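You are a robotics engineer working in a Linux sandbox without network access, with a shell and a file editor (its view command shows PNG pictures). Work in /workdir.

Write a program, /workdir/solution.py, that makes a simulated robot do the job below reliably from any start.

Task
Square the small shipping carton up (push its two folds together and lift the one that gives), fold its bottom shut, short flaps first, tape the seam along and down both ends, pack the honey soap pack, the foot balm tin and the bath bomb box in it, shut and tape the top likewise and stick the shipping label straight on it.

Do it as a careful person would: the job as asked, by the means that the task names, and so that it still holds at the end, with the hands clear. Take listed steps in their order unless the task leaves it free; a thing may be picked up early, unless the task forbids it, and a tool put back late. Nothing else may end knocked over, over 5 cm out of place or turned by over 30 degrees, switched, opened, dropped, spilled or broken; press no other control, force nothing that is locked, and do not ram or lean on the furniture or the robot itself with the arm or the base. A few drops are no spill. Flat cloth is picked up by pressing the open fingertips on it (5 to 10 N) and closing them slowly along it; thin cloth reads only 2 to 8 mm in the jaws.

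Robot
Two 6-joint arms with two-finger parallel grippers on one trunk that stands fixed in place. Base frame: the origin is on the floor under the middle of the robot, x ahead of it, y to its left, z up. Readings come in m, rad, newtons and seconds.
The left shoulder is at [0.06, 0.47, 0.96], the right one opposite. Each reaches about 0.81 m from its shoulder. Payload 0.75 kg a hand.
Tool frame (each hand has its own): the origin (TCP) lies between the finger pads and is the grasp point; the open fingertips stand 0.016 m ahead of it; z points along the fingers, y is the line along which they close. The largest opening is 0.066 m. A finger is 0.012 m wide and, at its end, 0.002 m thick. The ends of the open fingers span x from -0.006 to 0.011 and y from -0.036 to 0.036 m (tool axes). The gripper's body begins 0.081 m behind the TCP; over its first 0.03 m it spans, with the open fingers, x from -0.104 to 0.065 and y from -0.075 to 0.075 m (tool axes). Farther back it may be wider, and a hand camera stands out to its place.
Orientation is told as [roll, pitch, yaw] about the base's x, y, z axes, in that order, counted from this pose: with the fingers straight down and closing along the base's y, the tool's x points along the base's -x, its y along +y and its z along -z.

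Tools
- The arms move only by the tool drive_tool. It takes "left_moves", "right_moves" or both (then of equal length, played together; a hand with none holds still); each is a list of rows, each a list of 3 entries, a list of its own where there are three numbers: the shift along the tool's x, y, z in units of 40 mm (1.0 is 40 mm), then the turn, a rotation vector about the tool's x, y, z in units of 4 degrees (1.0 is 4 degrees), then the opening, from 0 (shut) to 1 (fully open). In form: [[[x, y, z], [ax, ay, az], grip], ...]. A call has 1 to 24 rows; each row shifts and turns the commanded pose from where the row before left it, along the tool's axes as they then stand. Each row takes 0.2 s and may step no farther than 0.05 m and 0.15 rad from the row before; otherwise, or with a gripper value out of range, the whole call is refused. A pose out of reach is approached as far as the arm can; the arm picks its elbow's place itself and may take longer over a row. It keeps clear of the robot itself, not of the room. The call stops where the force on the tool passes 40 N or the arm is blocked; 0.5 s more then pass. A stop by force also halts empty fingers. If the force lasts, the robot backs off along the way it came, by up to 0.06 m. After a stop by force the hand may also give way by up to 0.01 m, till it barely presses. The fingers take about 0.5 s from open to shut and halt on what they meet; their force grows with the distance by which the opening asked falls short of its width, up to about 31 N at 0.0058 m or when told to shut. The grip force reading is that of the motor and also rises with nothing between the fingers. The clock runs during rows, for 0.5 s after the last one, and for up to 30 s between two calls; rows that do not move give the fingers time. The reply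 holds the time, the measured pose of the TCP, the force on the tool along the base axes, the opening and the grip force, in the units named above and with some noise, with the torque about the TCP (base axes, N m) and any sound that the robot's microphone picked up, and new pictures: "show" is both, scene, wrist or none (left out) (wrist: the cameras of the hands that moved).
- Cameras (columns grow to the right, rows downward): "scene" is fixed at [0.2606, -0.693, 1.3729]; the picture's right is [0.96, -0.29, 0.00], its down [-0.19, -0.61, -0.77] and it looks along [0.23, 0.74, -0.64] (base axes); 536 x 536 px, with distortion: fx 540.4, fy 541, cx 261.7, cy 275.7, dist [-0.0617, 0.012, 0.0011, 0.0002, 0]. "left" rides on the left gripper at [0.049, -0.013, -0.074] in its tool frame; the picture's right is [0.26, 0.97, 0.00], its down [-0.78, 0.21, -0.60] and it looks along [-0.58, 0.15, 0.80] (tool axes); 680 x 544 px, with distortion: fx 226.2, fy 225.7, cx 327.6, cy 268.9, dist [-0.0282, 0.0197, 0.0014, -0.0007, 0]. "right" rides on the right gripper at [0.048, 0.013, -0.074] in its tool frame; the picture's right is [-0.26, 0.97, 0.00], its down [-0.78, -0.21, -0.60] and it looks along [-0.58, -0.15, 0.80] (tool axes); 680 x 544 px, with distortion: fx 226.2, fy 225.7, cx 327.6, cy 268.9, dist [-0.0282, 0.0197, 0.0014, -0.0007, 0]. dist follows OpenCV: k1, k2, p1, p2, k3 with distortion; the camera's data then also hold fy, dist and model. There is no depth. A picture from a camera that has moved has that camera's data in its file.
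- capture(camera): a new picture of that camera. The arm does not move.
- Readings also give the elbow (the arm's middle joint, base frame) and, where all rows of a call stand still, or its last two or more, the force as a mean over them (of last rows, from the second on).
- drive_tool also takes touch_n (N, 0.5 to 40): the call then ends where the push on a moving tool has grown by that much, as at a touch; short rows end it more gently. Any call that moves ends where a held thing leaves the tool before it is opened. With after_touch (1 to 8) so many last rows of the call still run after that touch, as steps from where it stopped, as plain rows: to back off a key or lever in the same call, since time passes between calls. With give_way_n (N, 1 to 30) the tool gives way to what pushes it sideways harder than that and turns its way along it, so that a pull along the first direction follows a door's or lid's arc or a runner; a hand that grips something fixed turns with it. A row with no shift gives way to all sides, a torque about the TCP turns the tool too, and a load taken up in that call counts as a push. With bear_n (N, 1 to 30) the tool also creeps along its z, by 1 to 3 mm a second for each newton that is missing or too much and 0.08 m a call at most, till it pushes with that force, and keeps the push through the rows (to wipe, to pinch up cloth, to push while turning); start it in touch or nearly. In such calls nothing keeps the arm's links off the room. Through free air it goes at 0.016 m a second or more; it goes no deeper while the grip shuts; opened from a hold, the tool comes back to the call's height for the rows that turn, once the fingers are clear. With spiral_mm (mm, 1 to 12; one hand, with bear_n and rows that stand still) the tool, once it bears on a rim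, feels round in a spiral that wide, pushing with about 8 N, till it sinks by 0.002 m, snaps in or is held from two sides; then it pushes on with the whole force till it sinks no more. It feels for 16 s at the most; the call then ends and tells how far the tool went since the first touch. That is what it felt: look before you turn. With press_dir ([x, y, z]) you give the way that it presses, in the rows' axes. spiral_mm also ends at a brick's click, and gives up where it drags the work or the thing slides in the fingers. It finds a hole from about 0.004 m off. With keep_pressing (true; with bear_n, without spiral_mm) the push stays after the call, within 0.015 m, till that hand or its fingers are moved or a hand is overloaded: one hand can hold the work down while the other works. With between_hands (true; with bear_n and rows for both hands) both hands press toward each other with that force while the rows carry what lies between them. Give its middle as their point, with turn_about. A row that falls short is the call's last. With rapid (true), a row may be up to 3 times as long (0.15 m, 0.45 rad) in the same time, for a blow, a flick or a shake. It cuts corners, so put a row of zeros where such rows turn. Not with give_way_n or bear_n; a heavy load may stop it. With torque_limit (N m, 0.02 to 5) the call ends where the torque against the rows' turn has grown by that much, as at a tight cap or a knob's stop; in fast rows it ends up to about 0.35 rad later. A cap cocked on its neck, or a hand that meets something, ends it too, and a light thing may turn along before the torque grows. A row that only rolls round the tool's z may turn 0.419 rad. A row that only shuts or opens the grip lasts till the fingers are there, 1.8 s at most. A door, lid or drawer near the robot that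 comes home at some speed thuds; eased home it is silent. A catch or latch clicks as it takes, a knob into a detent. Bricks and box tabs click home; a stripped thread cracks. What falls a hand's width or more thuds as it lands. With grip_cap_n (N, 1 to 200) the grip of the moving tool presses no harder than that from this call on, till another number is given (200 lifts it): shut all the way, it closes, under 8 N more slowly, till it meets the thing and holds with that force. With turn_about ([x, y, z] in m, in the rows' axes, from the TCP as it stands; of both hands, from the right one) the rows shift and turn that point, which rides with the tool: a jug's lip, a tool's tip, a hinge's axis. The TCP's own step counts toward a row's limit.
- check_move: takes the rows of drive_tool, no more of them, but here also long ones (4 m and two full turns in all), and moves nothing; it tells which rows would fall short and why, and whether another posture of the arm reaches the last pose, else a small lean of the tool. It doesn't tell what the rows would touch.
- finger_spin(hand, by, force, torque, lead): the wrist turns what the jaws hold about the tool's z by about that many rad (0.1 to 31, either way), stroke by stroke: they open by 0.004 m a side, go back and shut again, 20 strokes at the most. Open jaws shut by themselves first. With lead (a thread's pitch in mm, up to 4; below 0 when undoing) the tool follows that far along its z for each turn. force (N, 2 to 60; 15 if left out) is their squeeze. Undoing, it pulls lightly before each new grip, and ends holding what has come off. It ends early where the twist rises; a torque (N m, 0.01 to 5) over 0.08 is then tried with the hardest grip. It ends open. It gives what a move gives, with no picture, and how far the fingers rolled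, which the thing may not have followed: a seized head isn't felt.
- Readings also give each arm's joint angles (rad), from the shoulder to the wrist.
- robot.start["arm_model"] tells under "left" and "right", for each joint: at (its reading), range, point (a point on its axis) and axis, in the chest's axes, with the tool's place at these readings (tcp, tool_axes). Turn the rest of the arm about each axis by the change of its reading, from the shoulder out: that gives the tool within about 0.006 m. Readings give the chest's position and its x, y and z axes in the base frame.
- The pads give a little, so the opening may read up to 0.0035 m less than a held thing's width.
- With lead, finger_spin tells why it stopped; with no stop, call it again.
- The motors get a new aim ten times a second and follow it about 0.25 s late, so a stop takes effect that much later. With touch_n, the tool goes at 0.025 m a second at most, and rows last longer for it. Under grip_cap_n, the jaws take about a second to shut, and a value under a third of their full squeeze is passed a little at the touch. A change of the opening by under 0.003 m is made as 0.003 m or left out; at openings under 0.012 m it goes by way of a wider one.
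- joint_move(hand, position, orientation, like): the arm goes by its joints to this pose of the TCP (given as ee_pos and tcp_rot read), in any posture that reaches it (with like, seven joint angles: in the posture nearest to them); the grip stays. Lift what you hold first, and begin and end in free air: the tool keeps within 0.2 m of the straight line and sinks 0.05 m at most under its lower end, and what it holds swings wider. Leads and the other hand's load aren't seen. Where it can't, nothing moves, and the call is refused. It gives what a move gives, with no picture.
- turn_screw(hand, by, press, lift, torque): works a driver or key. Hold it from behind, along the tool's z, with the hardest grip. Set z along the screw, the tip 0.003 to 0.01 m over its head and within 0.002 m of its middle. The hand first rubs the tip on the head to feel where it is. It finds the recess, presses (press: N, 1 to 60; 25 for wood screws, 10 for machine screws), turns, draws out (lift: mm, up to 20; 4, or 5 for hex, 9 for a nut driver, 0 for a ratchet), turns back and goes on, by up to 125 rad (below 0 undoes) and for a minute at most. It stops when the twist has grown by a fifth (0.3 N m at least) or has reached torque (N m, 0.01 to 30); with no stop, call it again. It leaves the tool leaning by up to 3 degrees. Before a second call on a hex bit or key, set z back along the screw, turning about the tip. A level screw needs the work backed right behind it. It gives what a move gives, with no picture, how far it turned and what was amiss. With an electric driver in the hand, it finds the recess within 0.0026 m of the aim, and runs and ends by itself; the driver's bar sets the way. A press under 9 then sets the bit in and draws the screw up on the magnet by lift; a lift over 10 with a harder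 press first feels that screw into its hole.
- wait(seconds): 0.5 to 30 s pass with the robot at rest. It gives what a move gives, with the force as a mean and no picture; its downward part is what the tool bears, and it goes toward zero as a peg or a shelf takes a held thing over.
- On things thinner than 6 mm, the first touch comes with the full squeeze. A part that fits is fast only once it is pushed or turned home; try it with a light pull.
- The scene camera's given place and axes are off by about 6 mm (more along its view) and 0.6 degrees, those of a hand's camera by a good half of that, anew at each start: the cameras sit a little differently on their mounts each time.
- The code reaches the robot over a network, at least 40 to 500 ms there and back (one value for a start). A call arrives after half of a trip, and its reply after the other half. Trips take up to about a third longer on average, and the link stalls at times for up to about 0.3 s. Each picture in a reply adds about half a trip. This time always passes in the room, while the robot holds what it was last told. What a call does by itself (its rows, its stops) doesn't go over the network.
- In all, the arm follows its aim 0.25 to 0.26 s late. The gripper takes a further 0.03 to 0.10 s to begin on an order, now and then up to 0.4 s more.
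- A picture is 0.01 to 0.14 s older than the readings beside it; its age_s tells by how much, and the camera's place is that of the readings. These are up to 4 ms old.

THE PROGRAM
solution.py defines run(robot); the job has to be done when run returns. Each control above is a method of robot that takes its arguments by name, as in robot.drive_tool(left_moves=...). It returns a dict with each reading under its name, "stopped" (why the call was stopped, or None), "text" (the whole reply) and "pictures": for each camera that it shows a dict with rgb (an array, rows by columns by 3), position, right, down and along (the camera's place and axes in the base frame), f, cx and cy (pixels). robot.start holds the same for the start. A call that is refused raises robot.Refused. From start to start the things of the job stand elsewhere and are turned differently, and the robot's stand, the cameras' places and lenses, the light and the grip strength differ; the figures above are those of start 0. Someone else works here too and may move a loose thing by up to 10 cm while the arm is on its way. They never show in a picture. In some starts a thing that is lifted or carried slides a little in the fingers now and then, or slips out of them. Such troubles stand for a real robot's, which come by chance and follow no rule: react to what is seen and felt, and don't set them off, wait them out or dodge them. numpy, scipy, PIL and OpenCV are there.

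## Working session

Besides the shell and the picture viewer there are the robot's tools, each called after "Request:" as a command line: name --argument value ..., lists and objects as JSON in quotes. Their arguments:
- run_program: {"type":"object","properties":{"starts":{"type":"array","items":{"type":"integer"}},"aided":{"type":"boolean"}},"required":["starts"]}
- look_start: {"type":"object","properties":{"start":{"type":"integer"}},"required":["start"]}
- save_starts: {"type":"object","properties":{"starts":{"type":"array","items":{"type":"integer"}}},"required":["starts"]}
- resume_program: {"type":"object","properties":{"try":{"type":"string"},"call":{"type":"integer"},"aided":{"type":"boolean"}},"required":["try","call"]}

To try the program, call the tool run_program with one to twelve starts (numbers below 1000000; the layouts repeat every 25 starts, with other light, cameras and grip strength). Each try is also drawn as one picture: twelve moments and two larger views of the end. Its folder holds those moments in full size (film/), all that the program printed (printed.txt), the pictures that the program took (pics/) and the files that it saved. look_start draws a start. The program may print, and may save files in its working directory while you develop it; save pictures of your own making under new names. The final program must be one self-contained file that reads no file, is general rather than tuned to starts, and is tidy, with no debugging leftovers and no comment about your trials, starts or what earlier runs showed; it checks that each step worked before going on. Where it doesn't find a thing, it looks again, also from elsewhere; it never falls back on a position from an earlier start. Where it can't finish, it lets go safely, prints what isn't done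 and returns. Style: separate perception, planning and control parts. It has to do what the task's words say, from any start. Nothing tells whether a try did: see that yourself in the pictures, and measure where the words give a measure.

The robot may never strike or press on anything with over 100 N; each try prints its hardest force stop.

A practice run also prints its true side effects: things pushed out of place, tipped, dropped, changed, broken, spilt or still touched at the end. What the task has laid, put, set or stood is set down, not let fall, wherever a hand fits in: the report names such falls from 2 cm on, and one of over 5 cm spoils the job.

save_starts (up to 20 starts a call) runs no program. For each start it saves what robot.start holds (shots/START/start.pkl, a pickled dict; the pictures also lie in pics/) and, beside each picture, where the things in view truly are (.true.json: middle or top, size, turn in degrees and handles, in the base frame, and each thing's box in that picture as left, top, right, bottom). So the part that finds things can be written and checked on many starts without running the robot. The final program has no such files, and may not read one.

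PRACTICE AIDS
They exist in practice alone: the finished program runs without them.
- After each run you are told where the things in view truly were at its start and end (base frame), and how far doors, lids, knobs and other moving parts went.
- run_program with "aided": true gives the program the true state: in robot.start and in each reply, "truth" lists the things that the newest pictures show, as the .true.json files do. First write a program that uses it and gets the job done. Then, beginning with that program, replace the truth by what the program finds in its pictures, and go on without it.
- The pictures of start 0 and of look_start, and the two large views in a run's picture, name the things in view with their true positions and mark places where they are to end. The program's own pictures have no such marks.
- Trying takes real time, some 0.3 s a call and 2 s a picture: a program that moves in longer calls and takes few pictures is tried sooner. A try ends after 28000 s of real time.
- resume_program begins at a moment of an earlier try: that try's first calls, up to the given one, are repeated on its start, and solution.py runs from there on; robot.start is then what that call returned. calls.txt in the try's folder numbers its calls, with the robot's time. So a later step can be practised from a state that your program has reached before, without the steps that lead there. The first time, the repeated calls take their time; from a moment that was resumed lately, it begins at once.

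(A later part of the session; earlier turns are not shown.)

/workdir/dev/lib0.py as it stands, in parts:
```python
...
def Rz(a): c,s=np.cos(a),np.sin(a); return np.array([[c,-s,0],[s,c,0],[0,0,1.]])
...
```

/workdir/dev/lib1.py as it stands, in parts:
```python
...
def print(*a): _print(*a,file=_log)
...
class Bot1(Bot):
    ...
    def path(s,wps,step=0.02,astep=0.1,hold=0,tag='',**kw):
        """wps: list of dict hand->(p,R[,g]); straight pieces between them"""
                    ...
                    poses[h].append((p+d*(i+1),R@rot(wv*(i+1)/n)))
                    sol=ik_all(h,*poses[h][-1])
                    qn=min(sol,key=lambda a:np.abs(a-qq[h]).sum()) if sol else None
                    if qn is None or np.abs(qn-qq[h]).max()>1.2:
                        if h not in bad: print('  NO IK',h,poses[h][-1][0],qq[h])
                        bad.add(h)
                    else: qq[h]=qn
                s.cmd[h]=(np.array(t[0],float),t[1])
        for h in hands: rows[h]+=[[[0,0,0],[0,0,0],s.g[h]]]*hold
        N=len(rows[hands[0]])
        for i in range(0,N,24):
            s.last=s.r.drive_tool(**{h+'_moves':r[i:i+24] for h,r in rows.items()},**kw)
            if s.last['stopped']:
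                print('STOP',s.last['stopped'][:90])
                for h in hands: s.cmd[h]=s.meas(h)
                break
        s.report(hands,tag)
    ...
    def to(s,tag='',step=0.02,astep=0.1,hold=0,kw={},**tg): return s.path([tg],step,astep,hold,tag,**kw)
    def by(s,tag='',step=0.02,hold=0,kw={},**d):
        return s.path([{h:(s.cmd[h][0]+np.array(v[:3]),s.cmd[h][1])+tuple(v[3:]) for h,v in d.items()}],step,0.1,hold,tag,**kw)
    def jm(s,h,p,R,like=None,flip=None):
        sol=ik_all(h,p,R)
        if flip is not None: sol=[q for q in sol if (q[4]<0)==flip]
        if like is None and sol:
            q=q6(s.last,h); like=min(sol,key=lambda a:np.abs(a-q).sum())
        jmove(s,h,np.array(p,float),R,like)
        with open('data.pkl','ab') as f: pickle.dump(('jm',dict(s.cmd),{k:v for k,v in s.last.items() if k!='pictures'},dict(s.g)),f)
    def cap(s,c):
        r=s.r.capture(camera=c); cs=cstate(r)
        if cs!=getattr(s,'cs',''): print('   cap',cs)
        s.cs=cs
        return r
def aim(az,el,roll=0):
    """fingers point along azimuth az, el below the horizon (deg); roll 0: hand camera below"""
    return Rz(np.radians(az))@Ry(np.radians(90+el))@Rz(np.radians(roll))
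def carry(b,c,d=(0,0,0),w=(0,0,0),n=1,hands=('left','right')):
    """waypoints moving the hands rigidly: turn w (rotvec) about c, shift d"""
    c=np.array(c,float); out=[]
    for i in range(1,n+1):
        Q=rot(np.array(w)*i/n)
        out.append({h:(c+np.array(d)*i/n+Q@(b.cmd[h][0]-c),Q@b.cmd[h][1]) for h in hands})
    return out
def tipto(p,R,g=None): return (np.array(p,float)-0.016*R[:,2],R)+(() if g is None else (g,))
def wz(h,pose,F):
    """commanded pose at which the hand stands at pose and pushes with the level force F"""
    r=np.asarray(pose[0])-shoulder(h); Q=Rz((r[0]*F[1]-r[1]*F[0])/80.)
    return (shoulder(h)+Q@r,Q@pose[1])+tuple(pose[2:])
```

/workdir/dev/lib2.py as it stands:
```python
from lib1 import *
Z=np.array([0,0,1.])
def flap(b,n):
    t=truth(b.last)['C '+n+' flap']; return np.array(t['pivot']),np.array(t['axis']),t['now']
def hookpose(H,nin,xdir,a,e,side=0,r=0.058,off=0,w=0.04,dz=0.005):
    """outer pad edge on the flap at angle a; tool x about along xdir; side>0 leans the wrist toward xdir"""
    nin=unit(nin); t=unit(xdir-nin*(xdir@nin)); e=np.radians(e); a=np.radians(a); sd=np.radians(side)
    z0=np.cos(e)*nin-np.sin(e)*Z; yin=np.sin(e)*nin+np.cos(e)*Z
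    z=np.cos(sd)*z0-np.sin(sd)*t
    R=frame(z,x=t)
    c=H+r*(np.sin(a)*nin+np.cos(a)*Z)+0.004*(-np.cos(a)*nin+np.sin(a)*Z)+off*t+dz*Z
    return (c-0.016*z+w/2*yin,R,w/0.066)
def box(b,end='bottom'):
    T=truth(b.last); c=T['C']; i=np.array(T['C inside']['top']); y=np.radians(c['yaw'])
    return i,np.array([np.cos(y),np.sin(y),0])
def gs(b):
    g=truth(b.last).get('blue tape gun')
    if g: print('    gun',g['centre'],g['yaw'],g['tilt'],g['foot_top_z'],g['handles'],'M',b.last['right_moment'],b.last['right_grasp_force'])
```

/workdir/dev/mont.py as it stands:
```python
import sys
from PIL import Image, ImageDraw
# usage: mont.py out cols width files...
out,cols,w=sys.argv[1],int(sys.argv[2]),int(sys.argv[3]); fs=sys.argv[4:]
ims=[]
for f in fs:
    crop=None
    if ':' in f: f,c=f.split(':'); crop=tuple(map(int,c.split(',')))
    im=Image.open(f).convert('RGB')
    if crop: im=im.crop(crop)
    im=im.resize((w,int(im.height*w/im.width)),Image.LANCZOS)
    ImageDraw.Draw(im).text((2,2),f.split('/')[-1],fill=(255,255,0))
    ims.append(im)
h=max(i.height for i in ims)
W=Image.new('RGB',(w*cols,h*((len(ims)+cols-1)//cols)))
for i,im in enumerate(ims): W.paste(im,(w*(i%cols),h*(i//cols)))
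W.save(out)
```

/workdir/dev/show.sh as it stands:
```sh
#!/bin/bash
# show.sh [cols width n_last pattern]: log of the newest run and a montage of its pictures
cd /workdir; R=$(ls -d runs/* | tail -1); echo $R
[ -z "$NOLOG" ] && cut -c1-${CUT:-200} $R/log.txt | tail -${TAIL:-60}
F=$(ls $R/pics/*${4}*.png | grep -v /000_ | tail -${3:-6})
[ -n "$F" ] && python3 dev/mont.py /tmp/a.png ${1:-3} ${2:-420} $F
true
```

```bash
cd /workdir
python3 - <<'E'
import re
s=open('dev/lib1.py').read()
s=s.replace("""        for h in hands: rows[h]+=""","""        if bad and getattr(s,'strict',True): raise SystemExit('no ik')
        for h in hands: rows[h]+=""")
s=s.replace("raise SystemExit('no ik')","raise RuntimeError('no ik '+tag)")
open('dev/lib1.py','w').write(s)
E
cat > solution.py <<'E'
import os,sys,time
sys.path.insert(0,'/workdir/dev')
from lib2 import *
def run(robot):
    b=Bot1(robot)
    b.by('away',right=[-0.05,-0.25,0.02],step=0.04)
    b.by('open',left=[0,0,0,0.5],hold=2)
    c,d=box(b); Q=Rz(np.arctan2(d[1],d[0])+np.pi/2)
    H=flap(b,'left bottom')[0]
    b.to('retilt',left=(H+[0,0,0.068],Q@aim(0,115)),hold=1)
    b.by('grip',left=[0,0,0,0],hold=3)
    b.by('lift',left=[0,0,0.018])
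    c,d=box(b)
    b.path(carry(b,c,np.array([0.39,-0.08,c[2]])-c,[0,0,-np.arctan2(d[1],d[0])],12,('left',)),tag='turn',hold=1)
    b.by('down',left=[0,0,-0.018],hold=1)
    c,d=box(b); n=np.cross(Z,d); print(c,d)
    H=flap(b,'front bottom')[0]; print(H)
    R=aim(0,70); F=H+0.06*d+[0,0,0.066]
    b.to('pre',right=(F+[0,0,0.06],R,0.6),step=0.03); b.to('pre',right=(F,R),hold=1); b.by('grip',right=[0,0,0,0],hold=3)
    b.cap('scene')
    b.by('open',left=[0,0,0,0.45],hold=2); b.by('up',left=[0,0,0.06],step=0.03)
    c,d=box(b); n=np.cross(Z,d)
    H=flap(b,'left bottom')[0]
    def P(a): return hookpose(H,d,n,a,np.interp(a,[0,45,90,135],[70,75,85,88]),25,off=-0.015,dz=0.008,w=0.03)
    p,R,g=P(-10); b.to('pre',left=(p+[0,0,0.05],R,g)); b.to('pre',left=P(-10),hold=1)
    lo=-10
    for a in (20,40,70,110,150,160):
        b.path([{'left':P(t)} for t in np.linspace(lo,a,int((a-lo)/7)+1)[1:]],tag='fold%d'%a,hold=1); lo=a
    b.cap('scene')
    b.path([{'left':P(t)} for t in np.arange(150,60,-15)],tag='back',hold=1)
    b.by('up',left=[0,0.04,0.09],step=0.03); b.by('away',left=[0,0.2,0.0],step=0.04); b.cap('scene')
E
```

```text
(no output)
```

Request:
resume_program --try "runs/030_start2" --call 77 --aided true

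```text
start 2: the program crashed; ended at 181 s after 14 calls; force stops 0; side effects: gift carton front bottom is still touched; picture: runs/032_start2/film.png
truly, at the start (base frame, m): small shipping carton middle [0.445, -0.145, 0.742], turned -90.0 degrees; honey soap pack middle [0.461, 0.181, 0.754], turned 15.0 degrees; small shipping carton inside top [0.4, -0.145, 0.818], turned -90.0 degrees; foot balm tin middle [0.426, 0.086, 0.756], turned -16.0 degrees; bath bomb box middle [0.329, 0.103, 0.761], turned 121.0 degrees; shipping label middle [0.585, 0.125, 0.815], turned -90.0 degrees; small shipping carton left bottom flap middle [0.36, -0.11, 0.748], turned to 0.0 degrees (shut 90.0, open 0.0); small shipping carton front bottom flap middle [0.356, -0.145, 0.742], turned to 0.0 degrees (shut 90.0, open 0.0); small shipping carton back bottom flap middle [0.356, -0.295, 0.751], turned to 0.0 degrees (shut 90.0, open 0.0); small shipping carton left wall middle [0.445, -0.11, 0.748], turned to 2.0 degrees (shut 90.0, open 0.0); small shipping carton back wall middle [0.445, -0.295, 0.751], turned to 178.0 degrees (shut 90.0, open 0.0); label feeder middle [0.611, 0.125, 0.777], turned -90.0 degrees; small shipping carton left top flap middle [0.53, -0.11, 0.748], turned to 0.0 degrees (shut 90.0, open 0.0); small shipping carton front top flap middle [0.534, -0.145, 0.742], turned to 0.0 degrees (shut 90.0, open 0.0); small shipping carton back top flap middle [0.534, -0.295, 0.751], turned to 0.0 degrees (shut 90.0, open 0.0)
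truly, at the end (base frame, m): small shipping carton middle [0.391, -0.156, 0.867], turned -1.0 degrees; honey soap pack middle [0.461, 0.181, 0.754], turned 15.0 degrees; small shipping carton inside top [0.393, -0.08, 0.912], turned -1.0 degrees; foot balm tin middle [0.424, 0.104, 0.756], turned -15.0 degrees; bath bomb box middle [0.329, 0.103, 0.761], turned 121.0 degrees; shipping label middle [0.585, 0.125, 0.815], turned -90.0 degrees; small shipping carton front bottom flap middle [0.392, -0.157, 0.956], turned to -0.2 degrees (shut 90.0, open 0.0); small shipping carton left bottom flap middle [0.281, -0.078, 0.953], turned to -0.1 degrees (shut 90.0, open 0.0); small shipping carton right bottom flap middle [0.467, -0.081, 0.92], turned to 80.8 degrees (shut 90.0, open 0.0); small shipping carton right wall middle [0.504, -0.081, 0.867], turned to 90.0 degrees (shut 90.0, open 0.0); small shipping carton back bottom flap middle [0.394, -0.003, 0.957], turned to -0.2 degrees (shut 90.0, open 0.0); small shipping carton left wall middle [0.28, -0.078, 0.868], turned to 90.0 degrees (shut 90.0, open 0.0); small shipping carton back wall middle [0.393, -0.003, 0.868], turned to 90.0 degrees (shut 90.0, open 0.0); small shipping carton front top flap middle [0.391, -0.155, 0.778], turned to 0.2 degrees (shut 90.0, open 0.0); small shipping carton right top flap middle [0.504, -0.081, 0.782], turned to -0.0 degrees (shut 90.0, open 0.0); small shipping carton left top flap middle [0.281, -0.077, 0.783], turned to 1.2 degrees (shut 90.0, open 0.0)
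truly, parts that move: small shipping carton left bottom flap turns from 90 (shut) to 0 (open) degrees: 0 at the start, -3.8 to 0.3 on the way, -0.1 at the end; small shipping carton front bottom flap turns from 90 (shut) to 0 (open) degrees: 0 at the start, -0.2 to 0.6 on the way, -0.2 at the end; small shipping carton back bottom flap turns from 90 (shut) to 0 (open) degrees: 0 at the start, -0.2 to 0 on the way, -0.2 at the end; small shipping carton left wall turns from 90 (shut) to 0 (open) degrees: 2 at the start, 2 to 90.1 on the way, 90 at the end; small shipping carton back wall turns from 90 (shut) to 0 (open) degrees: 178 at the start, 89.9 to 178 on the way, 90 at the end; small shipping carton left top flap turns from 90 (shut) to 0 (open) degrees: 0 at the start, 0 to 1.3 on the way, 1.2 at the end; small shipping carton front top flap turns from 90 (shut) to 0 (open) degrees: 0 at the start, -0.1 to 0.2 on the way, 0.2 at the end; small shipping carton back top flap turns from 90 (shut) to 0 (open) degrees: 0 at the start, 0 to 0.4 on the way, 0.4 at the end
Traceback (most recent call last):
  File "solution.py", line 25, in run
    p,R,g=P(-10); b.to('pre',left=(p+[0,0,0.05],R,g)); b.to('pre',left=P(-10),hold=1)
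                  ~~~~^^^^^^^^^^^^^^^^^^^^^^^^^^^^^^^
  File "/workdir/dev/lib1.py", line 81, in to
    def to(s,tag='',step=0.02,astep=0.1,hold=0,kw={},**tg): return s.path([tg],step,astep,hold,tag,**kw)
                                                                   ~~~~~~^^^^^^^^^^^^^^^^^^^^^^^^^^^^^^^
  File "/workdir/dev/lib1.py", line 59, in path
    if bad and getattr(s,'strict',True): raise RuntimeError('no ik '+tag)
                                         ^^^^^^^^^^^^^^^^^^^^^^^^^^^^^^^^
RuntimeError: no ik pre
```

```bash
cd /workdir; TAIL=90 CUT=170 dev/show.sh 3 420 3; tail -2 runs/032*/calls.txt
```

```text
runs/032_start2
restored /workdir/runs/030_start2/data.pkl up
[away] t=157 R[ 0.356 -0.364  1.092] e[ 2. -1. -7.] F[ 2. -1.  2.] w40 a1
      C[0.306, -0.069, 0.866] y-80.0 t90 Bb=-0 Bt=0 bw=92 Fb=1 Ft=-0 Lb=0 Lt=1 lw=88 Rb=81 rw=88
[open] t=159 L[0.361 0.051 0.975] e[ 2.  1. -6.] F[-0.  1. -1.] w33 a1
[retilt] t=162 L[0.361 0.054 0.971] e[ -2.   2. -10.] F[-2.  2. -0.] w33 a1
[grip] t=164 L[0.361 0.053 0.971] e[ -2.   1. -10.] F[-1.  1.  0.] w2 a1
      C[0.308, -0.07, 0.867] y-79.0 t90 Bb=-0 Bt=0 bw=92 Fb=1 Ft=-0 Lb=-0 Lt=1 lw=88 Rb=81 rw=88
[lift] t=164 L[0.361 0.054 0.988] e[ -2.   2. -11.] F[-4.  4. -2.] w2 a1
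      C[0.307, -0.065, 0.875] y-79.0 t90 Bb=-0 Bt=0 bw=92 Fb=1 Ft=-0 Lb=-4 Lt=1 lw=88 Rb=81 rw=88
[turn] t=171 L[ 0.281 -0.076  0.985] e[ -2.   4. -14.] F[-2.  4. -2.] w2 a2
      C[0.387, -0.148, 0.873] y0.0 t88 Bb=-0 Bt=0 bw=92 Fb=1 Ft=-0 Lb=-3 Lt=1 lw=88 Rb=81 rw=88
[down] t=172 L[ 0.283 -0.079  0.974] e[ 0.  1. -7.] F[ 0. -0.  0.] w2 a1
      C[0.392, -0.15, 0.868] y1.0 t89 Bb=-0 Bt=0 bw=92 Fb=1 Ft=-0 Lb=-0 Lt=1 lw=88 Rb=81 rw=88
[ 0.391 -0.074  0.914] [0.9998 0.0175 0.    ]
[ 0.393 -0.151  0.919]
[pre] t=175 R[ 0.45  -0.155  1.037] e[-2. -5. -8.] F[-1. -2. -1.] w40 a2
[pre] t=176 R[ 0.452 -0.155  0.981] e[-1. -5. -4.] F[-0.  0.  1.] w40 a1
      C[0.392, -0.15, 0.867] y1.0 t89 Bb=-0 bw=92 Fb=1 Ft=-0 Lb=-0 Lt=1 lw=88 Rb=81 Rt=-0 rw=88
[grip] t=178 R[ 0.451 -0.154  0.98 ] e[-2. -4. -6.] F[-1. -1.  1.] w3 a1
      C[0.391, -0.156, 0.867] y-1.0 t89 Bb=-0 bw=90 Fb=-0 Ft=0 Lb=-0 Lt=1 lw=90 Rb=81 Rt=-0 rw=90
[open] t=180 L[ 0.283 -0.079  0.972] e[ -1.   1. -10.] F[ 0. -2.  0.] w29 a1
[up] t=181 L[ 0.282 -0.078  1.028] e[ -2.   2. -13.] F[-2.  4. -1.] w29 a2
      C[0.391, -0.156, 0.867] y-1.0 t90 Bb=-0 bw=90 Fb=-0 Ft=0 Lb=-0 Lt=1 lw=90 Rb=81 Rt=-0 rw=90
  NO IK left [ 0.2819 -0.0807  1.0422] [1.1179 0.5509 0.9088 0.2194 1.2334 3.0429]
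90 179.9 s drive_tool
91 181.3 s drive_tool
```

```bash
cd /workdir; cat > solution.py <<'E'
import os,sys,time
sys.path.insert(0,'/workdir/dev')
from lib2 import *
def run(robot):
    b=Bot1(robot)
    c,d=box(b); n=np.cross(Z,d)
    H=flap(b,'left bottom')[0]
    def P(a): return hookpose(H,d,n,a,np.interp(a,[0,45,90,135],[70,75,85,88]),25,off=-0.015,dz=0.008,w=0.03)
    b.by('up',left=[-0.03,0.05,0.04],step=0.03)
    p,R,g=P(-10); b.jm('left',p+[0,0,0.06],R,flip=False); b.to('pre',left=P(-10),hold=1)
    lo=-10
    for a in (20,40,70,110,150,160):
        b.path([{'left':P(t)} for t in np.linspace(lo,a,int((a-lo)/7)+1)[1:]],tag='fold%d'%a,hold=1); lo=a
    b.cap('scene')
    b.path([{'left':P(t)} for t in np.arange(150,60,-15)],tag='back',hold=1)
    b.by('up',left=[0,0.04,0.09],step=0.03); b.by('away',left=[0,0.2,0.0],step=0.04)
    b.by('open',right=[0,0,0,0.5],hold=2); b.by('up',right=[0,0,0.06]); b.by('away',right=[-0.05,-0.15,0.03],step=0.04); b.cap('scene')
    c,d=box(b); n=np.cross(Z,d)
    HF=flap(b,'front bottom')[0]; HB=flap(b,'back bottom')[0]
    def B(H,nin,off,a,r=0.06):
        el=np.interp(a,[0,90],[10,22]); R=aim(np.degrees(np.arctan2(nin[1],nin[0])),el); a=np.radians(a)
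        return tipto(H+off*d+r*(np.sin(a)*nin+np.cos(a)*Z)+0.008*(-np.cos(a)*nin+np.sin(a)*Z)+[0,0,0.007],R,1.0)
    def W(a): return {'right':B(HF,n,0.012,a),'left':B(HB,-n,-0.012,a)}
    for h,t in W(-25).items(): b.jm(h,t[0]+[0,0,0.03],t[1])
    b.path([W(-15)],tag='pre',hold=1)
    lo=-15
    for a in (10,25,45,70,90):
        b.path([W(t) for t in np.linspace(lo,a,int((a-lo)/5)+1)[1:]],tag='fold%d'%a,hold=1); lo=a
        if a in (45,90): b.cap('scene')
E
```

```text
(no output)
```

Request:
resume_program --try "runs/032_start2" --call 91 --aided true

```text
start 2: the program ran to its end; ended at 227 s after 27 calls; force stops 2, the hardest at 42 N; side effects: gift carton back bottom is still touched; gift carton front bottom is still touched; picture: runs/033_start2/film.png
truly, at the start (base frame, m): small shipping carton middle [0.445, -0.145, 0.742], turned -90.0 degrees; honey soap pack middle [0.461, 0.181, 0.754], turned 15.0 degrees; small shipping carton inside top [0.4, -0.145, 0.818], turned -90.0 degrees; foot balm tin middle [0.426, 0.086, 0.756], turned -16.0 degrees; bath bomb box middle [0.329, 0.103, 0.761], turned 121.0 degrees; shipping label middle [0.585, 0.125, 0.815], turned -90.0 degrees; small shipping carton left bottom flap middle [0.36, -0.11, 0.748], turned to 0.0 degrees (shut 90.0, open 0.0); small shipping carton front bottom flap middle [0.356, -0.145, 0.742], turned to 0.0 degrees (shut 90.0, open 0.0); small shipping carton back bottom flap middle [0.356, -0.295, 0.751], turned to 0.0 degrees (shut 90.0, open 0.0); small shipping carton left wall middle [0.445, -0.11, 0.748], turned to 2.0 degrees (shut 90.0, open 0.0); small shipping carton back wall middle [0.445, -0.295, 0.751], turned to 178.0 degrees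 (shut 90.0, open 0.0); label feeder middle [0.611, 0.125, 0.777], turned -90.0 degrees; small shipping carton left top flap middle [0.53, -0.11, 0.748], turned to 0.0 degrees (shut 90.0, open 0.0); small shipping carton front top flap middle [0.534, -0.145, 0.742], turned to 0.0 degrees (shut 90.0, open 0.0); small shipping carton back top flap middle [0.534, -0.295, 0.751], turned to 0.0 degrees (shut 90.0, open 0.0)
truly, at the end (base frame, m): small shipping carton middle [0.458, -0.17, 0.866], turned 4.0 degrees; honey soap pack middle [0.461, 0.181, 0.754], turned 15.0 degrees; small shipping carton inside top [0.452, -0.093, 0.911], turned 4.0 degrees; foot balm tin middle [0.424, 0.104, 0.756], turned -15.0 degrees; bath bomb box middle [0.329, 0.103, 0.761], turned 121.0 degrees; shipping label middle [0.585, 0.125, 0.815], turned -90.0 degrees; small shipping carton back bottom flap middle [0.442, -0.018, 0.955], turned to 1.7 degrees (shut 90.0, open 0.0); small shipping carton front bottom flap middle [0.458, -0.167, 0.955], turned to 4.5 degrees (shut 90.0, open 0.0); small shipping carton back wall middle [0.441, -0.017, 0.866], turned to 88.2 degrees (shut 90.0, open 0.0); small shipping carton right bottom flap middle [0.524, -0.089, 0.919], turned to 80.8 degrees (shut 90.0, open 0.0); small shipping carton left bottom flap middle [0.36, -0.1, 0.944], turned to 35.1 degrees (shut 90.0, open 0.0); small shipping carton right wall middle [0.561, -0.085, 0.866], turned to 91.8 degrees (shut 90.0, open 0.0); small shipping carton left wall middle [0.338, -0.102, 0.866], turned to 91.8 degrees (shut 90.0, open 0.0); small shipping carton back top flap middle [0.441, -0.018, 0.778], turned to 1.4 degrees (shut 90.0, open 0.0); small shipping carton front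 top flap middle [0.458, -0.169, 0.778], turned to 0.6 degrees (shut 90.0, open 0.0); small shipping carton right top flap middle [0.561, -0.085, 0.782], turned to -0.0 degrees (shut 90.0, open 0.0)
truly, parts that move: small shipping carton left bottom flap turns from 90 (shut) to 0 (open) degrees: 0 at the start, -3.8 to 64.7 on the way, 35.1 at the end; small shipping carton front bottom flap turns from 90 (shut) to 0 (open) degrees: 0 at the start, -0.2 to 4.5 on the way, 4.5 at the end; small shipping carton back bottom flap turns from 90 (shut) to 0 (open) degrees: 0 at the start, -2.1 to 4.5 on the way, 1.7 at the end; small shipping carton left wall turns from 90 (shut) to 0 (open) degrees: 2 at the start, 2 to 91.8 on the way, 91.8 at the end; small shipping carton back wall turns from 90 (shut) to 0 (open) degrees: 178 at the start, 88.2 to 178 on the way, 88.2 at the end; small shipping carton left top flap turns from 90 (shut) to 0 (open) degrees: 0 at the start, 0 to 1.3 on the way, 1.2 at the end; small shipping carton front top flap turns from 90 (shut) to 0 (open) degrees: 0 at the start, -0.8 to 2.1 on the way, 0.6 at the end; small shipping carton back top flap turns from 90 (shut) to 0 (open) degrees: 0 at the start, -0.7 to 2 on the way, 1.4 at the end
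```

```bash
cd /workdir; TAIL=90 CUT=200 dev/show.sh 2 536 4; tail -2 runs/033*/calls.txt
```

```text
runs/033_start2
restored /workdir/runs/032_start2/data.pkl up
[up] t=183 L[ 0.256 -0.03   1.063] e[  3.  -1. -18.] F[ 2. -4.  0.] w29 a2
      C[0.391, -0.156, 0.867] y-1.0 t90 Bb=-0 Bt=0 bw=90 Fb=-0 Ft=0 Lb=-0 lw=90 Rb=81 Rt=-0 rw=90
J left t=185.9 None err mm [  1.4   3.8 -13.9] deg [1.7 0.9 0.7] [1.246, 0.517, 0.0, 0.965, -0.166, 1.168, -0.382]
[pre] t=188 L[ 0.278 -0.084  0.988] e[  2.   2. -10.] F[ 1. -1.  1.] w29 a1
      C[0.391, -0.156, 0.867] y-1.0 t90 Bb=-0 bw=90 Fb=-0 Ft=0 Lb=-0 Lt=1 lw=90 Rb=81 Rt=-0 rw=90
[fold20] t=189 L[ 0.296 -0.086  0.985] e[-10.   0. -12.] F[-3.  4. -0.] w29 a2
      C[0.393, -0.158, 0.867] y-1.0 t90 Bb=-0 bw=93 Fb=-0 Ft=0 Lb=4 Lt=1 lw=87 Rb=81 Rt=-0 rw=87
[fold40] t=191 L[ 0.307 -0.092  0.98 ] e[-18.  -5.  -8.] F[-6.  6.  3.] w30 a2
      C[0.395, -0.161, 0.866] y-1.0 t90 Bb=-0 bw=93 Fb=0 Ft=1 Lb=13 Lt=1 lw=87 Rb=81 Rt=-0 rw=87
[fold70] t=192 L[ 0.329 -0.095  0.963] e[-17.  -7.  -0.] F[-4.  1.  6.] w29 a1
      C[0.396, -0.161, 0.866] y-1.0 t90 Bb=-0 bw=93 Fb=-0 Ft=0 Lb=45 Lt=1 lw=87 Rb=81 Rt=-0 rw=87
[fold110] t=194 L[ 0.341 -0.097  0.95 ] e[-10.  -9.  28.] F[-4.  2. 22.] w31 a3
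      C[0.396, -0.163, 0.866] y-1.0 t90 Bb=-1 Bt=-1 bw=93 Fb=0 Ft=2 Lb=64 Lt=1 lw=87 Rb=81 rw=87
STOP stopped in row 6 (left hand): the force on the tool passed its limit at 42 N (the readings
[fold150] t=196 L[ 0.342 -0.097  0.958] e[0. 0. 0.] F[-2.  2.  6.] w33 a0
      C[0.396, -0.163, 0.866] y-1.0 t90 Bb=-2 Bt=-0 bw=92 Fb=0 Ft=2 Lb=58 Lt=1 lw=88 Rb=81 rw=88
STOP stopped in row 5 (left hand): the force on the tool passed its limit at 40 N (the readings
[fold160] t=198 L[ 0.343 -0.098  0.959] e[0. 0. 0.] F[-1.  1.  6.] w30 a0
      C[0.396, -0.163, 0.866] y-1.0 t90 Bb=-2 Bt=-1 bw=92 Fb=0 Ft=2 Lb=58 Lt=1 lw=88 Rb=81 rw=88
   cap C[0.396, -0.163, 0.867] y-1.0 t90 Bb=-2 Bt=-1 bw=92 Fb=0 Ft=2 Lb=58 Lt=1 lw=88 Rb=81 rw=88
[back] t=201 L[ 0.341 -0.093  0.952] e[-7. -6. -6.] F[ 1. -5.  3.] w30 a1
      C[0.396, -0.16, 0.867] y-2.0 t90 Bb=-1 Bt=2 bw=92 Fb=-0 Ft=-1 Lb=65 Lt=1 lw=88 Rb=81 rw=88
[up] t=203 L[ 0.348 -0.048  1.028] e[ -1.  -0. -21.] F[ 0.  1. -1.] w30 a2
      C[0.396, -0.161, 0.867] y-2.0 t90 Bb=-1 bw=93 Fb=-0 Ft=-1 Lb=35 Lt=1 lw=87 Rb=81 Rt=-0 rw=87
[away] t=204 L[0.351 0.152 1.044] e[ 2. -1. -4.] F[ 2. -1. -0.] w30 a0
      C[0.396, -0.161, 0.866] y-2.0 t90 Bb=-1 Bt=1 bw=93 Fb=-0 Ft=-1 Lb=35 lw=87 Rb=81 Rt=-0 rw=87
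[open] t=206 R[ 0.455 -0.16   0.98 ] e[  2. -10.  -6.] F[-1. -0. -0.] w33 a2
[up] t=207 R[ 0.456 -0.159  1.028] e[  3.  -9. -17.] F[-1. -0. -1.] w33 a2
[away] t=209 R[ 0.406 -0.306  1.07 ] e[ 3. -6. -5.] F[1. 1. 1.] w33 a1
      C[0.396, -0.161, 0.866] y-2.0 t90 Bb=-1 Bt=1 bw=93 Fb=-0 Ft=-1 Lb=35 Lt=1 lw=87 Rb=81 rw=87
J right t=213.4 None err mm [-1.   1.5 -4.2] deg [-0.5  0.1  0.1] [0.19, 0.215, 0.0, 2.087, -1.562, -1.283, 0.86]
J left t=216.1 None err mm [-3.1 -1.4 -5.3] deg [ 0.8  0.3 -0.7] [0.597, 0.401, 0.0, 1.784, 1.74, 1.016, -2.175]
[pre] t=218 L[0.399 0.033 0.977] e[ 1.  2. -6.] F[ 0. -0.  1.] w66 a1 R[ 0.407 -0.203  0.978] e[-0. -2. -5.] F[ 0. -1.  1.] w66 a1
      C[0.396, -0.161, 0.866] y-2.0 t90 Bb=-1 Bt=1 bw=93 Fb=-0 Ft=-1 Lb=35 lw=87 Rb=81 Rt=-0 rw=87
[fold10] t=219 L[0.397 0.009 0.976] e[ -1.   4. -12.] F[-2.  2.  1.] w66 a1 R[ 0.406 -0.177  0.978] e[ -2.  -3. -10.] F[-1.  0. -1.] w66 a1
      C[0.396, -0.162, 0.866] y-2.0 t90 Bb=-1 Bt=1 bw=93 Fb=-0 Ft=-0 Lb=35 lw=87 Rb=81 Rt=-0 rw=87
[fold25] t=221 L[0.405 0.002 0.976] e[  8.  13. -10.] F[-5. 16.  5.] w66 a1 R[ 0.418 -0.176  0.977] e[ 10. -17.  -8.] F[ -1. -14.   4.] w66 a3
      C[0.409, -0.162, 0.866] y-1.0 t90 Bb=4 Bt=1 bw=92 Fb=2 Ft=-0 Lb=35 Lt=1 lw=88 Rb=81 rw=88
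[fold45] t=223 L[ 0.422 -0.001  0.976] e[26. 28. -0.] F[-10.  29.  11.] w66 a3 R[ 0.44  -0.181  0.978] e[ 31. -41.   1.] F[ -2. -28.  11.] w65 a6
      C[0.432, -0.166, 0.866] y1.0 t90 Bb=4 Bt=0 bw=92 Fb=2 Ft=-0 Lb=35 Lt=1 lw=88 Rb=81 rw=88
STOP stopped in row 4 (right hand): the arm was blocked (hand on something outside); the comman
[fold70] t=225 L[ 0.435 -0.004  0.976] e[0. 0. 0.] F[ 1. -0. -0.] w66 a0 R[ 0.456 -0.186  0.979] e[0. 0. 0.] F[ 1. -2.  1.] w66 a0
      C[0.45, -0.169, 0.866] y3.0 t90 Bb=4 Bt=-0 bw=92 Fb=2 Ft=1 Lb=35 Lt=1 lw=88 Rb=81 rw=88
STOP stopped in row 7 (right hand): the arm was blocked (hand on something outside); the comman
[fold90] t=227 L[ 0.444 -0.001  0.946] e[0. 0. 0.] F[ 2.  1. -2.] w66 a0 R[ 0.464 -0.184  0.979] e[0. 0. 0.] F[-1. -1.  1.] w66 a0
      C[0.458, -0.169, 0.866] y4.0 t90 Bb=2 Bt=2 bw=88 Fb=4 Ft=1 Lb=35 lw=92 Rb=81 Rt=-0 rw=92
117 226.7 s drive_tool
118 226.9 s capture
```

View /tmp/a.png

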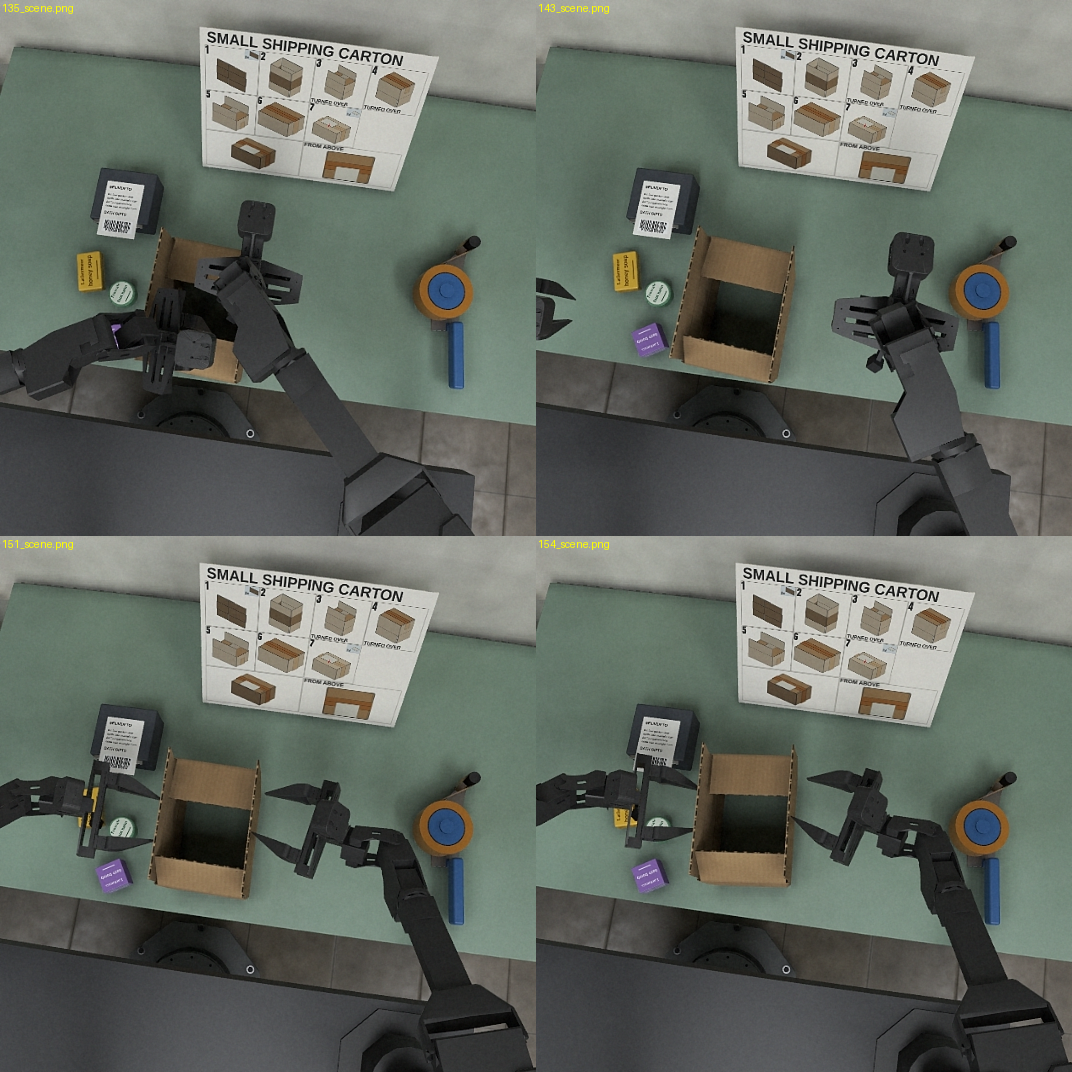

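```bash
cd /workdir
sed -i 's/25,off=-0.015,dz=0.008,w=0.03/25,off=-0.038,dz=0.008,w=0.03,r=0.052/; s/for a in (10,25,45,70,90):/for a in (10,20,30,45,70,90):/' solution.py
sed -i 's/^    c,d=box(b); n=np.cross(Z,d)\n    HF/XX/' solution.py
python3 - <<'E'
s=open('/workdir/solution.py').read()
s=s.replace("""        if a in (45,90): b.cap('scene')""","""        if a in (45,90): b.cap('scene')
        if abs(b.last['left_ft_force'][1])>20: break""")
open('/workdir/solution.py','w').write(s)
E
```

```text
(no output)
```

Request:
resume_program --try "runs/032_start2" --call 91 --aided true

```text
start 2: the program ran to its end; ended at 227 s after 28 calls; force stops 0; side effects: gift carton is still touched; gift carton back bottom is still touched; gift carton front bottom is still touched; picture: runs/034_start2/film.png
truly, at the start (base frame, m): small shipping carton middle [0.445, -0.145, 0.742], turned -90.0 degrees; honey soap pack middle [0.461, 0.181, 0.754], turned 15.0 degrees; small shipping carton inside top [0.4, -0.145, 0.818], turned -90.0 degrees; foot balm tin middle [0.426, 0.086, 0.756], turned -16.0 degrees; bath bomb box middle [0.329, 0.103, 0.761], turned 121.0 degrees; shipping label middle [0.585, 0.125, 0.815], turned -90.0 degrees; small shipping carton left bottom flap middle [0.36, -0.11, 0.748], turned to 0.0 degrees (shut 90.0, open 0.0); small shipping carton front bottom flap middle [0.356, -0.145, 0.742], turned to 0.0 degrees (shut 90.0, open 0.0); small shipping carton back bottom flap middle [0.356, -0.295, 0.751], turned to 0.0 degrees (shut 90.0, open 0.0); small shipping carton left wall middle [0.445, -0.11, 0.748], turned to 2.0 degrees (shut 90.0, open 0.0); small shipping carton back wall middle [0.445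, -0.295, 0.751], turned to 178.0 degrees (shut 90.0, open 0.0); label feeder middle [0.611, 0.125, 0.777], turned -90.0 degrees; small shipping carton left top flap middle [0.53, -0.11, 0.748], turned to 0.0 degrees (shut 90.0, open 0.0); small shipping carton front top flap middle [0.534, -0.145, 0.742], turned to 0.0 degrees (shut 90.0, open 0.0); small shipping carton back top flap middle [0.534, -0.295, 0.751], turned to 0.0 degrees (shut 90.0, open 0.0)
truly, at the end (base frame, m): small shipping carton middle [0.422, -0.208, 0.866], turned 6.0 degrees; honey soap pack middle [0.461, 0.181, 0.754], turned 15.0 degrees; small shipping carton inside top [0.414, -0.132, 0.911], turned 6.0 degrees; foot balm tin middle [0.424, 0.104, 0.756], turned -15.0 degrees; bath bomb box middle [0.329, 0.103, 0.761], turned 121.0 degrees; shipping label middle [0.585, 0.125, 0.815], turned -90.0 degrees; small shipping carton back bottom flap middle [0.412, -0.061, 0.955], turned to 8.4 degrees (shut 90.0, open 0.0); small shipping carton front bottom flap middle [0.418, -0.171, 0.922], turned to 82.4 degrees (shut 90.0, open 0.0); small shipping carton back wall middle [0.412, -0.055, 0.867], turned to 92.5 degrees (shut 90.0, open 0.0); small shipping carton right bottom flap middle [0.49, -0.122, 0.914], turned to 88.9 degrees (shut 90.0, open 0.0); small shipping carton left bottom flap middle [0.306, -0.144, 0.951], turned to 0.6 degrees (shut 90.0, open 0.0); small shipping carton right wall middle [0.528, -0.12, 0.866], turned to 87.5 degrees (shut 90.0, open 0.0); small shipping carton left wall middle [0.306, -0.144, 0.866], turned to 87.5 degrees (shut 90.0, open 0.0); small shipping carton back top flap middle [0.412, -0.054, 0.778], turned to -1.6 degrees (shut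 90.0, open 0.0); small shipping carton front top flap middle [0.422, -0.206, 0.778], turned to 3.5 degrees (shut 90.0, open 0.0); small shipping carton right top flap middle [0.528, -0.12, 0.781], turned to -0.0 degrees (shut 90.0, open 0.0)
truly, parts that move: small shipping carton left bottom flap turns from 90 (shut) to 0 (open) degrees: 0 at the start, -0.1 to 16 on the way, 0.6 at the end; small shipping carton front bottom flap turns from 90 (shut) to 0 (open) degrees: 0 at the start, -0.3 to 82.4 on the way, 82.4 at the end; small shipping carton back bottom flap turns from 90 (shut) to 0 (open) degrees: 0 at the start, -0.2 to 18 on the way, 8.4 at the end; small shipping carton left wall turns from 90 (shut) to 0 (open) degrees: 2 at the start, 2 to 90 on the way, 87.5 at the end; small shipping carton back wall turns from 90 (shut) to 0 (open) degrees: 178 at the start, 90 to 178 on the way, 92.5 at the end; small shipping carton left top flap turns from 90 (shut) to 0 (open) degrees: 0 at the start, 0 to 1.2 on the way, 1.2 at the end; small shipping carton front top flap turns from 90 (shut) to 0 (open) degrees: 0 at the start, -1.4 to 3.5 on the way, 3.5 at the end; small shipping carton back top flap turns from 90 (shut) to 0 (open) degrees: 0 at the start, -1.7 to 1.3 on the way, -1.6 at the end
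```

```bash
cd /workdir; TAIL=90 CUT=200 dev/show.sh 2 536 4; tail -2 runs/034*/calls.txt
```

```text
runs/034_start2
restored /workdir/runs/032_start2/data.pkl up
[up] t=183 L[ 0.256 -0.03   1.063] e[  3.  -1. -18.] F[ 2. -4.  0.] w29 a2
      C[0.391, -0.156, 0.867] y-1.0 t90 Bb=-0 Bt=0 bw=90 Fb=-0 Ft=0 Lb=-0 lw=90 Rb=81 Rt=-0 rw=90
J left t=185.9 None err mm [  2.    2.3 -13.8] deg [1.6 1.  0.8] [1.26, 0.634, 0.0, 0.785, -0.168, 1.23, -0.379]
[pre] t=188 L[ 0.278 -0.108  0.971] e[  2.   1. -21.] F[ 2. -3.  1.] w29 a2
      C[0.391, -0.156, 0.867] y-1.0 t90 Bb=-0 bw=90 Fb=-0 Ft=0 Lb=-0 Lt=1 lw=90 Rb=81 Rt=-0 rw=90
[fold20] t=189 L[ 0.294 -0.11   0.978] e[-10.   0. -14.] F[-3.  5.  0.] w29 a2
      C[0.393, -0.158, 0.867] y-1.0 t90 Bb=-0 bw=93 Fb=-0 Ft=0 Lb=3 Lt=1 lw=87 Rb=81 Rt=-0 rw=87
[fold40] t=191 L[ 0.302 -0.115  0.974] e[-19.  -5. -10.] F[-6.  6.  2.] w30 a2
      C[0.395, -0.161, 0.866] y-1.0 t90 Bb=-0 bw=93 Fb=0 Ft=1 Lb=10 Lt=1 lw=87 Rb=81 Rt=-0 rw=87
[fold70] t=192 L[ 0.307 -0.123  0.96 ] e[-33. -12.  -1.] F[-7.  4.  6.] w30 a3
      C[0.397, -0.164, 0.866] y-1.0 t90 Bb=-0 bw=93 Fb=0 Ft=2 Lb=16 Lt=1 lw=87 Rb=81 Rt=-0 rw=87
[fold110] t=194 L[ 0.304 -0.128  0.927] e[-41. -18.   3.] F[-7. -1. 10.] w30 a4
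      C[0.4, -0.165, 0.866] y-2.0 t90 Bb=-0 bw=93 Fb=0 Ft=2 Lb=8 Lt=1 lw=87 Rb=81 Rt=-0 rw=87
[fold150] t=196 L[ 0.303 -0.129  0.93 ] e[-21. -19.  35.] F[-3. -5. 26.] w30 a5
      C[0.4, -0.164, 0.866] y-2.0 t90 Bb=-0 bw=92 Fb=-0 Ft=-0 Lb=7 Lt=1 lw=88 Rb=81 Rt=-0 rw=88
[fold160] t=198 L[ 0.303 -0.127  0.93 ] e[-13. -17.  40.] F[-0. -5. 28.] w30 a5
      C[0.4, -0.163, 0.867] y-3.0 t90 Bb=-0 bw=92 Fb=-0 Ft=-1 Lb=6 Lt=1 lw=88 Rb=81 Rt=-0 rw=88
   cap C[0.4, -0.162, 0.867] y-3.0 t90 Bb=-0 bw=92 Fb=-0 Ft=-1 Lb=6 Lt=1 lw=88 Rb=81 Rt=-0 rw=88
[back] t=200 L[ 0.307 -0.122  0.928] e[-35. -11. -29.] F[-4. -5.  0.] w30 a5
      C[0.402, -0.163, 0.867] y-4.0 t90 Bb=-0 bw=93 Fb=-0 Ft=-1 Lb=4 Lt=1 lw=87 Rb=81 Rt=-0 rw=87
[up] t=202 L[ 0.328 -0.078  1.011] e[-14.  -7. -36.] F[-3. -0. -3.] w30 a4
      C[0.398, -0.158, 0.871] y-5.0 t88 Bb=-0 bw=93 Fb=1 Ft=-1 Lb=12 Lt=1 lw=87 Rb=81 Rt=-0 rw=87
[away] t=203 L[0.344 0.128 1.036] e[  2.  -1. -11.] F[ 1. -2. -0.] w29 a2
      C[0.393, -0.158, 0.87] y-2.0 t90 Bb=-0 Bt=1 bw=93 Fb=-0 Ft=-0 Lb=2 lw=87 Rb=81 Rt=-0 rw=87
[open] t=205 R[ 0.452 -0.155  0.978] e[-1. -5. -7.] F[-1. -0. -0.] w33 a1
      C[0.392, -0.158, 0.866] y-2.0 t90 Bb=-0 Bt=1 bw=93 Fb=-0 Ft=-0 Lb=2 lw=87 Rb=81 Rt=-0 rw=87
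[up] t=206 R[ 0.452 -0.154  1.027] e[ -1.  -4. -18.] F[-0. -1. -1.] w33 a2
[away] t=208 R[ 0.404 -0.299  1.064] e[  1.   1. -11.] F[1. 1. 1.] w33 a2
      C[0.392, -0.158, 0.866] y-2.0 t90 Bb=-0 Bt=1 bw=93 Fb=-0 Ft=-0 Lb=2 Lt=1 lw=87 Rb=81 rw=87
J right t=212.2 None err mm [ 0.1  1.4 -3.8] deg [-0.6  0.1 -0.1] [0.201, 0.204, 0.0, 2.1, -1.553, -1.271, 0.859]
J left t=214.8 None err mm [-2.5 -1.  -5.1] deg [ 0.7  0.3 -0.6] [0.597, 0.387, 0.0, 1.81, 1.749, 1.018, -2.189]
[pre] t=216 L[0.394 0.036 0.976] e[ 1.  2. -7.] F[0. 0. 0.] w66 a1 R[ 0.403 -0.199  0.978] e[-0. -2. -4.] F[ 0. -0.  1.] w66 a1
      C[0.392, -0.158, 0.866] y-2.0 t90 Bb=-0 Bt=1 bw=93 Fb=-0 Ft=-0 Lb=2 lw=87 Rb=81 Rt=-0 rw=87
[fold10] t=218 L[0.392 0.013 0.977] e[ -1.   4. -11.] F[-4.  2.  1.] w66 a1 R[ 0.402 -0.175  0.978] e[-2. -3. -9.] F[-2. -1.  0.] w66 a1
[fold20] t=220 L[0.393 0.004 0.976] e[  1.   6. -11.] F[-3.  4.  2.] w66 a1 R[ 0.405 -0.168  0.977] e[  1.  -6. -10.] F[-2. -4.  1.] w66 a2
      C[0.395, -0.16, 0.866] y-2.0 t90 Bb=6 Bt=1 bw=92 Fb=7 Ft=-0 Lb=2 lw=88 Rb=81 Rt=-0 rw=88
[fold30] t=221 L[ 0.396 -0.004  0.975] e[ 4.  8. -9.] F[-4.  8.  2.] w66 a1 R[ 0.41  -0.163  0.976] e[  6. -12.  -8.] F[-1. -7.  1.] w66 a2
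      C[0.4, -0.162, 0.866] y-2.0 t90 Bb=13 Bt=0 bw=91 Fb=13 Ft=0 Lb=2 lw=89 Rb=81 Rt=-0 rw=89
[fold45] t=222 L[ 0.401 -0.013  0.974] e[10. 13. -3.] F[-6. 15.  8.] w66 a1 R[ 0.42  -0.158  0.974] e[ 15. -21.  -2.] F[ -0. -13.   6.] w66 a3
      C[0.41, -0.166, 0.866] y-1.0 t90 Bb=18 Bt=-1 bw=90 Fb=24 Ft=1 Lb=2 lw=90 Rb=82 Rt=-0 rw=90
[fold70] t=225 L[ 0.402 -0.031  0.947] e[ 12.  13. -10.] F[-2.  4.  2.] w66 a2 R[ 0.413 -0.128  0.956] e[ 8. -8. -1.] F[-0. -2.  4.] w66 a2
      C[0.417, -0.196, 0.866] y2.0 t90 Bb=11 Bt=-2 bw=92 Fb=69 Ft=3 Lb=1 lw=88 Rb=87 Rt=-0 rw=88
[fold90] t=226 L[ 0.401 -0.037  0.925] e[ 10.  12. -13.] F[-4. 10.  2.] w66 a2 R[ 0.412 -0.122  0.938] e[ 6. -8. -0.] F[-3. -8.  8.] w66 a1
      C[0.422, -0.208, 0.866] y6.0 t90 Bb=8 Bt=-2 bw=92 Fb=82 Ft=4 Lb=1 lw=88 Rb=89 Rt=-0 rw=88
118 226.5 s drive_tool
119 226.7 s capture
```

```bash
cd /workdir
cat > solution.py <<'E'
import os,sys,time
sys.path.insert(0,'/workdir/dev')
from lib2 import *
def run(robot):
    b=Bot1(robot)
    c,d=box(b); n=np.cross(Z,d)
    H=flap(b,'left bottom')[0]; hold=b.cmd['right']
    def P(a):
        F=np.interp(a,[0,20,28,50],[0,8,8,2])
        t=hookpose(H,d,n,a,np.interp(a,[0,45,90,135],[70,75,85,88]),25,off=np.interp(a,[20,70],[-0.015,-0.038]),dz=np.interp(a,[0,60],[0.012,0.008]),w=0.03,r=np.interp(a,[30,90],[0.064,0.052]))
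        return {'left':wz('left',t,F*d),'right':wz('right',hold,-F*d)}
    b.by('up',left=[-0.03,0.05,0.04],step=0.03)
    p,R,g=P(-10)['left']; b.jm('left',p+[0,0,0.06],R,flip=False); b.path([P(-10)],tag='pre',hold=1)
    lo=-10
    for a in (10,20,30,40,70,110,150,160):
        b.path([P(t) for t in np.linspace(lo,a,int((a-lo)/7)+2)[1:]],tag='fold%d'%a,hold=1); lo=a
    b.cap('scene')
    b.path([P(t) for t in np.arange(150,60,-15)],tag='back',hold=1)
    b.by('up',left=[0,0.04,0.09],step=0.03); b.by('away',left=[0,0.2,0.0],step=0.04)
    c,d=box(b); n=np.cross(Z,d)
    HF=flap(b,'front bottom')[0]; HB=flap(b,'back bottom')[0]
    def B(H,nin,off,a,r=0.062):
        el=np.interp(a,[0,90],[10,22]); R=aim(np.degrees(np.arctan2(nin[1],nin[0])),el); a=np.radians(a)
        return tipto(H+off*d+r*(np.sin(a)*nin+np.cos(a)*Z)+0.008*(-np.cos(a)*nin+np.sin(a)*Z)+[0,0,0.01],R,1.0)
    def W(a):
        F=np.interp(a,[0,20,28,50],[0,12,12,3])
        return {'left':wz('left',B(HB,-n,0.04,a),-F*n),'right':wz('right',hold,F*n)}
    t=W(-25)['left']; b.jm('left',t[0]+[0,0,0.03],t[1])
    b.path([W(-15)],tag='pre',hold=1)
    lo=-15
    for a in (10,15,20,25,30,45,60):
        b.path([W(t) for t in np.linspace(lo,a,int((a-lo)/5)+1)[1:]],tag='fold%d'%a,hold=1); lo=a
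    b.path([W(t) for t in (40,20)],tag='back',hold=1); b.by('away',left=[0,0.08,0],hold=1); b.to('rel',right=hold,hold=1); b.cap('scene')
    HF=flap(b,'front bottom')[0]
    b.by('press',right=[0,0,-0.008],hold=1)
    for i in range(5): b.path(carry(b,HF-[0,0,0.008],w=-d*np.radians(8),n=2,hands=('right',)),tag='bend',hold=1)
    b.cap('scene')
E
```

```text
(no output)
```

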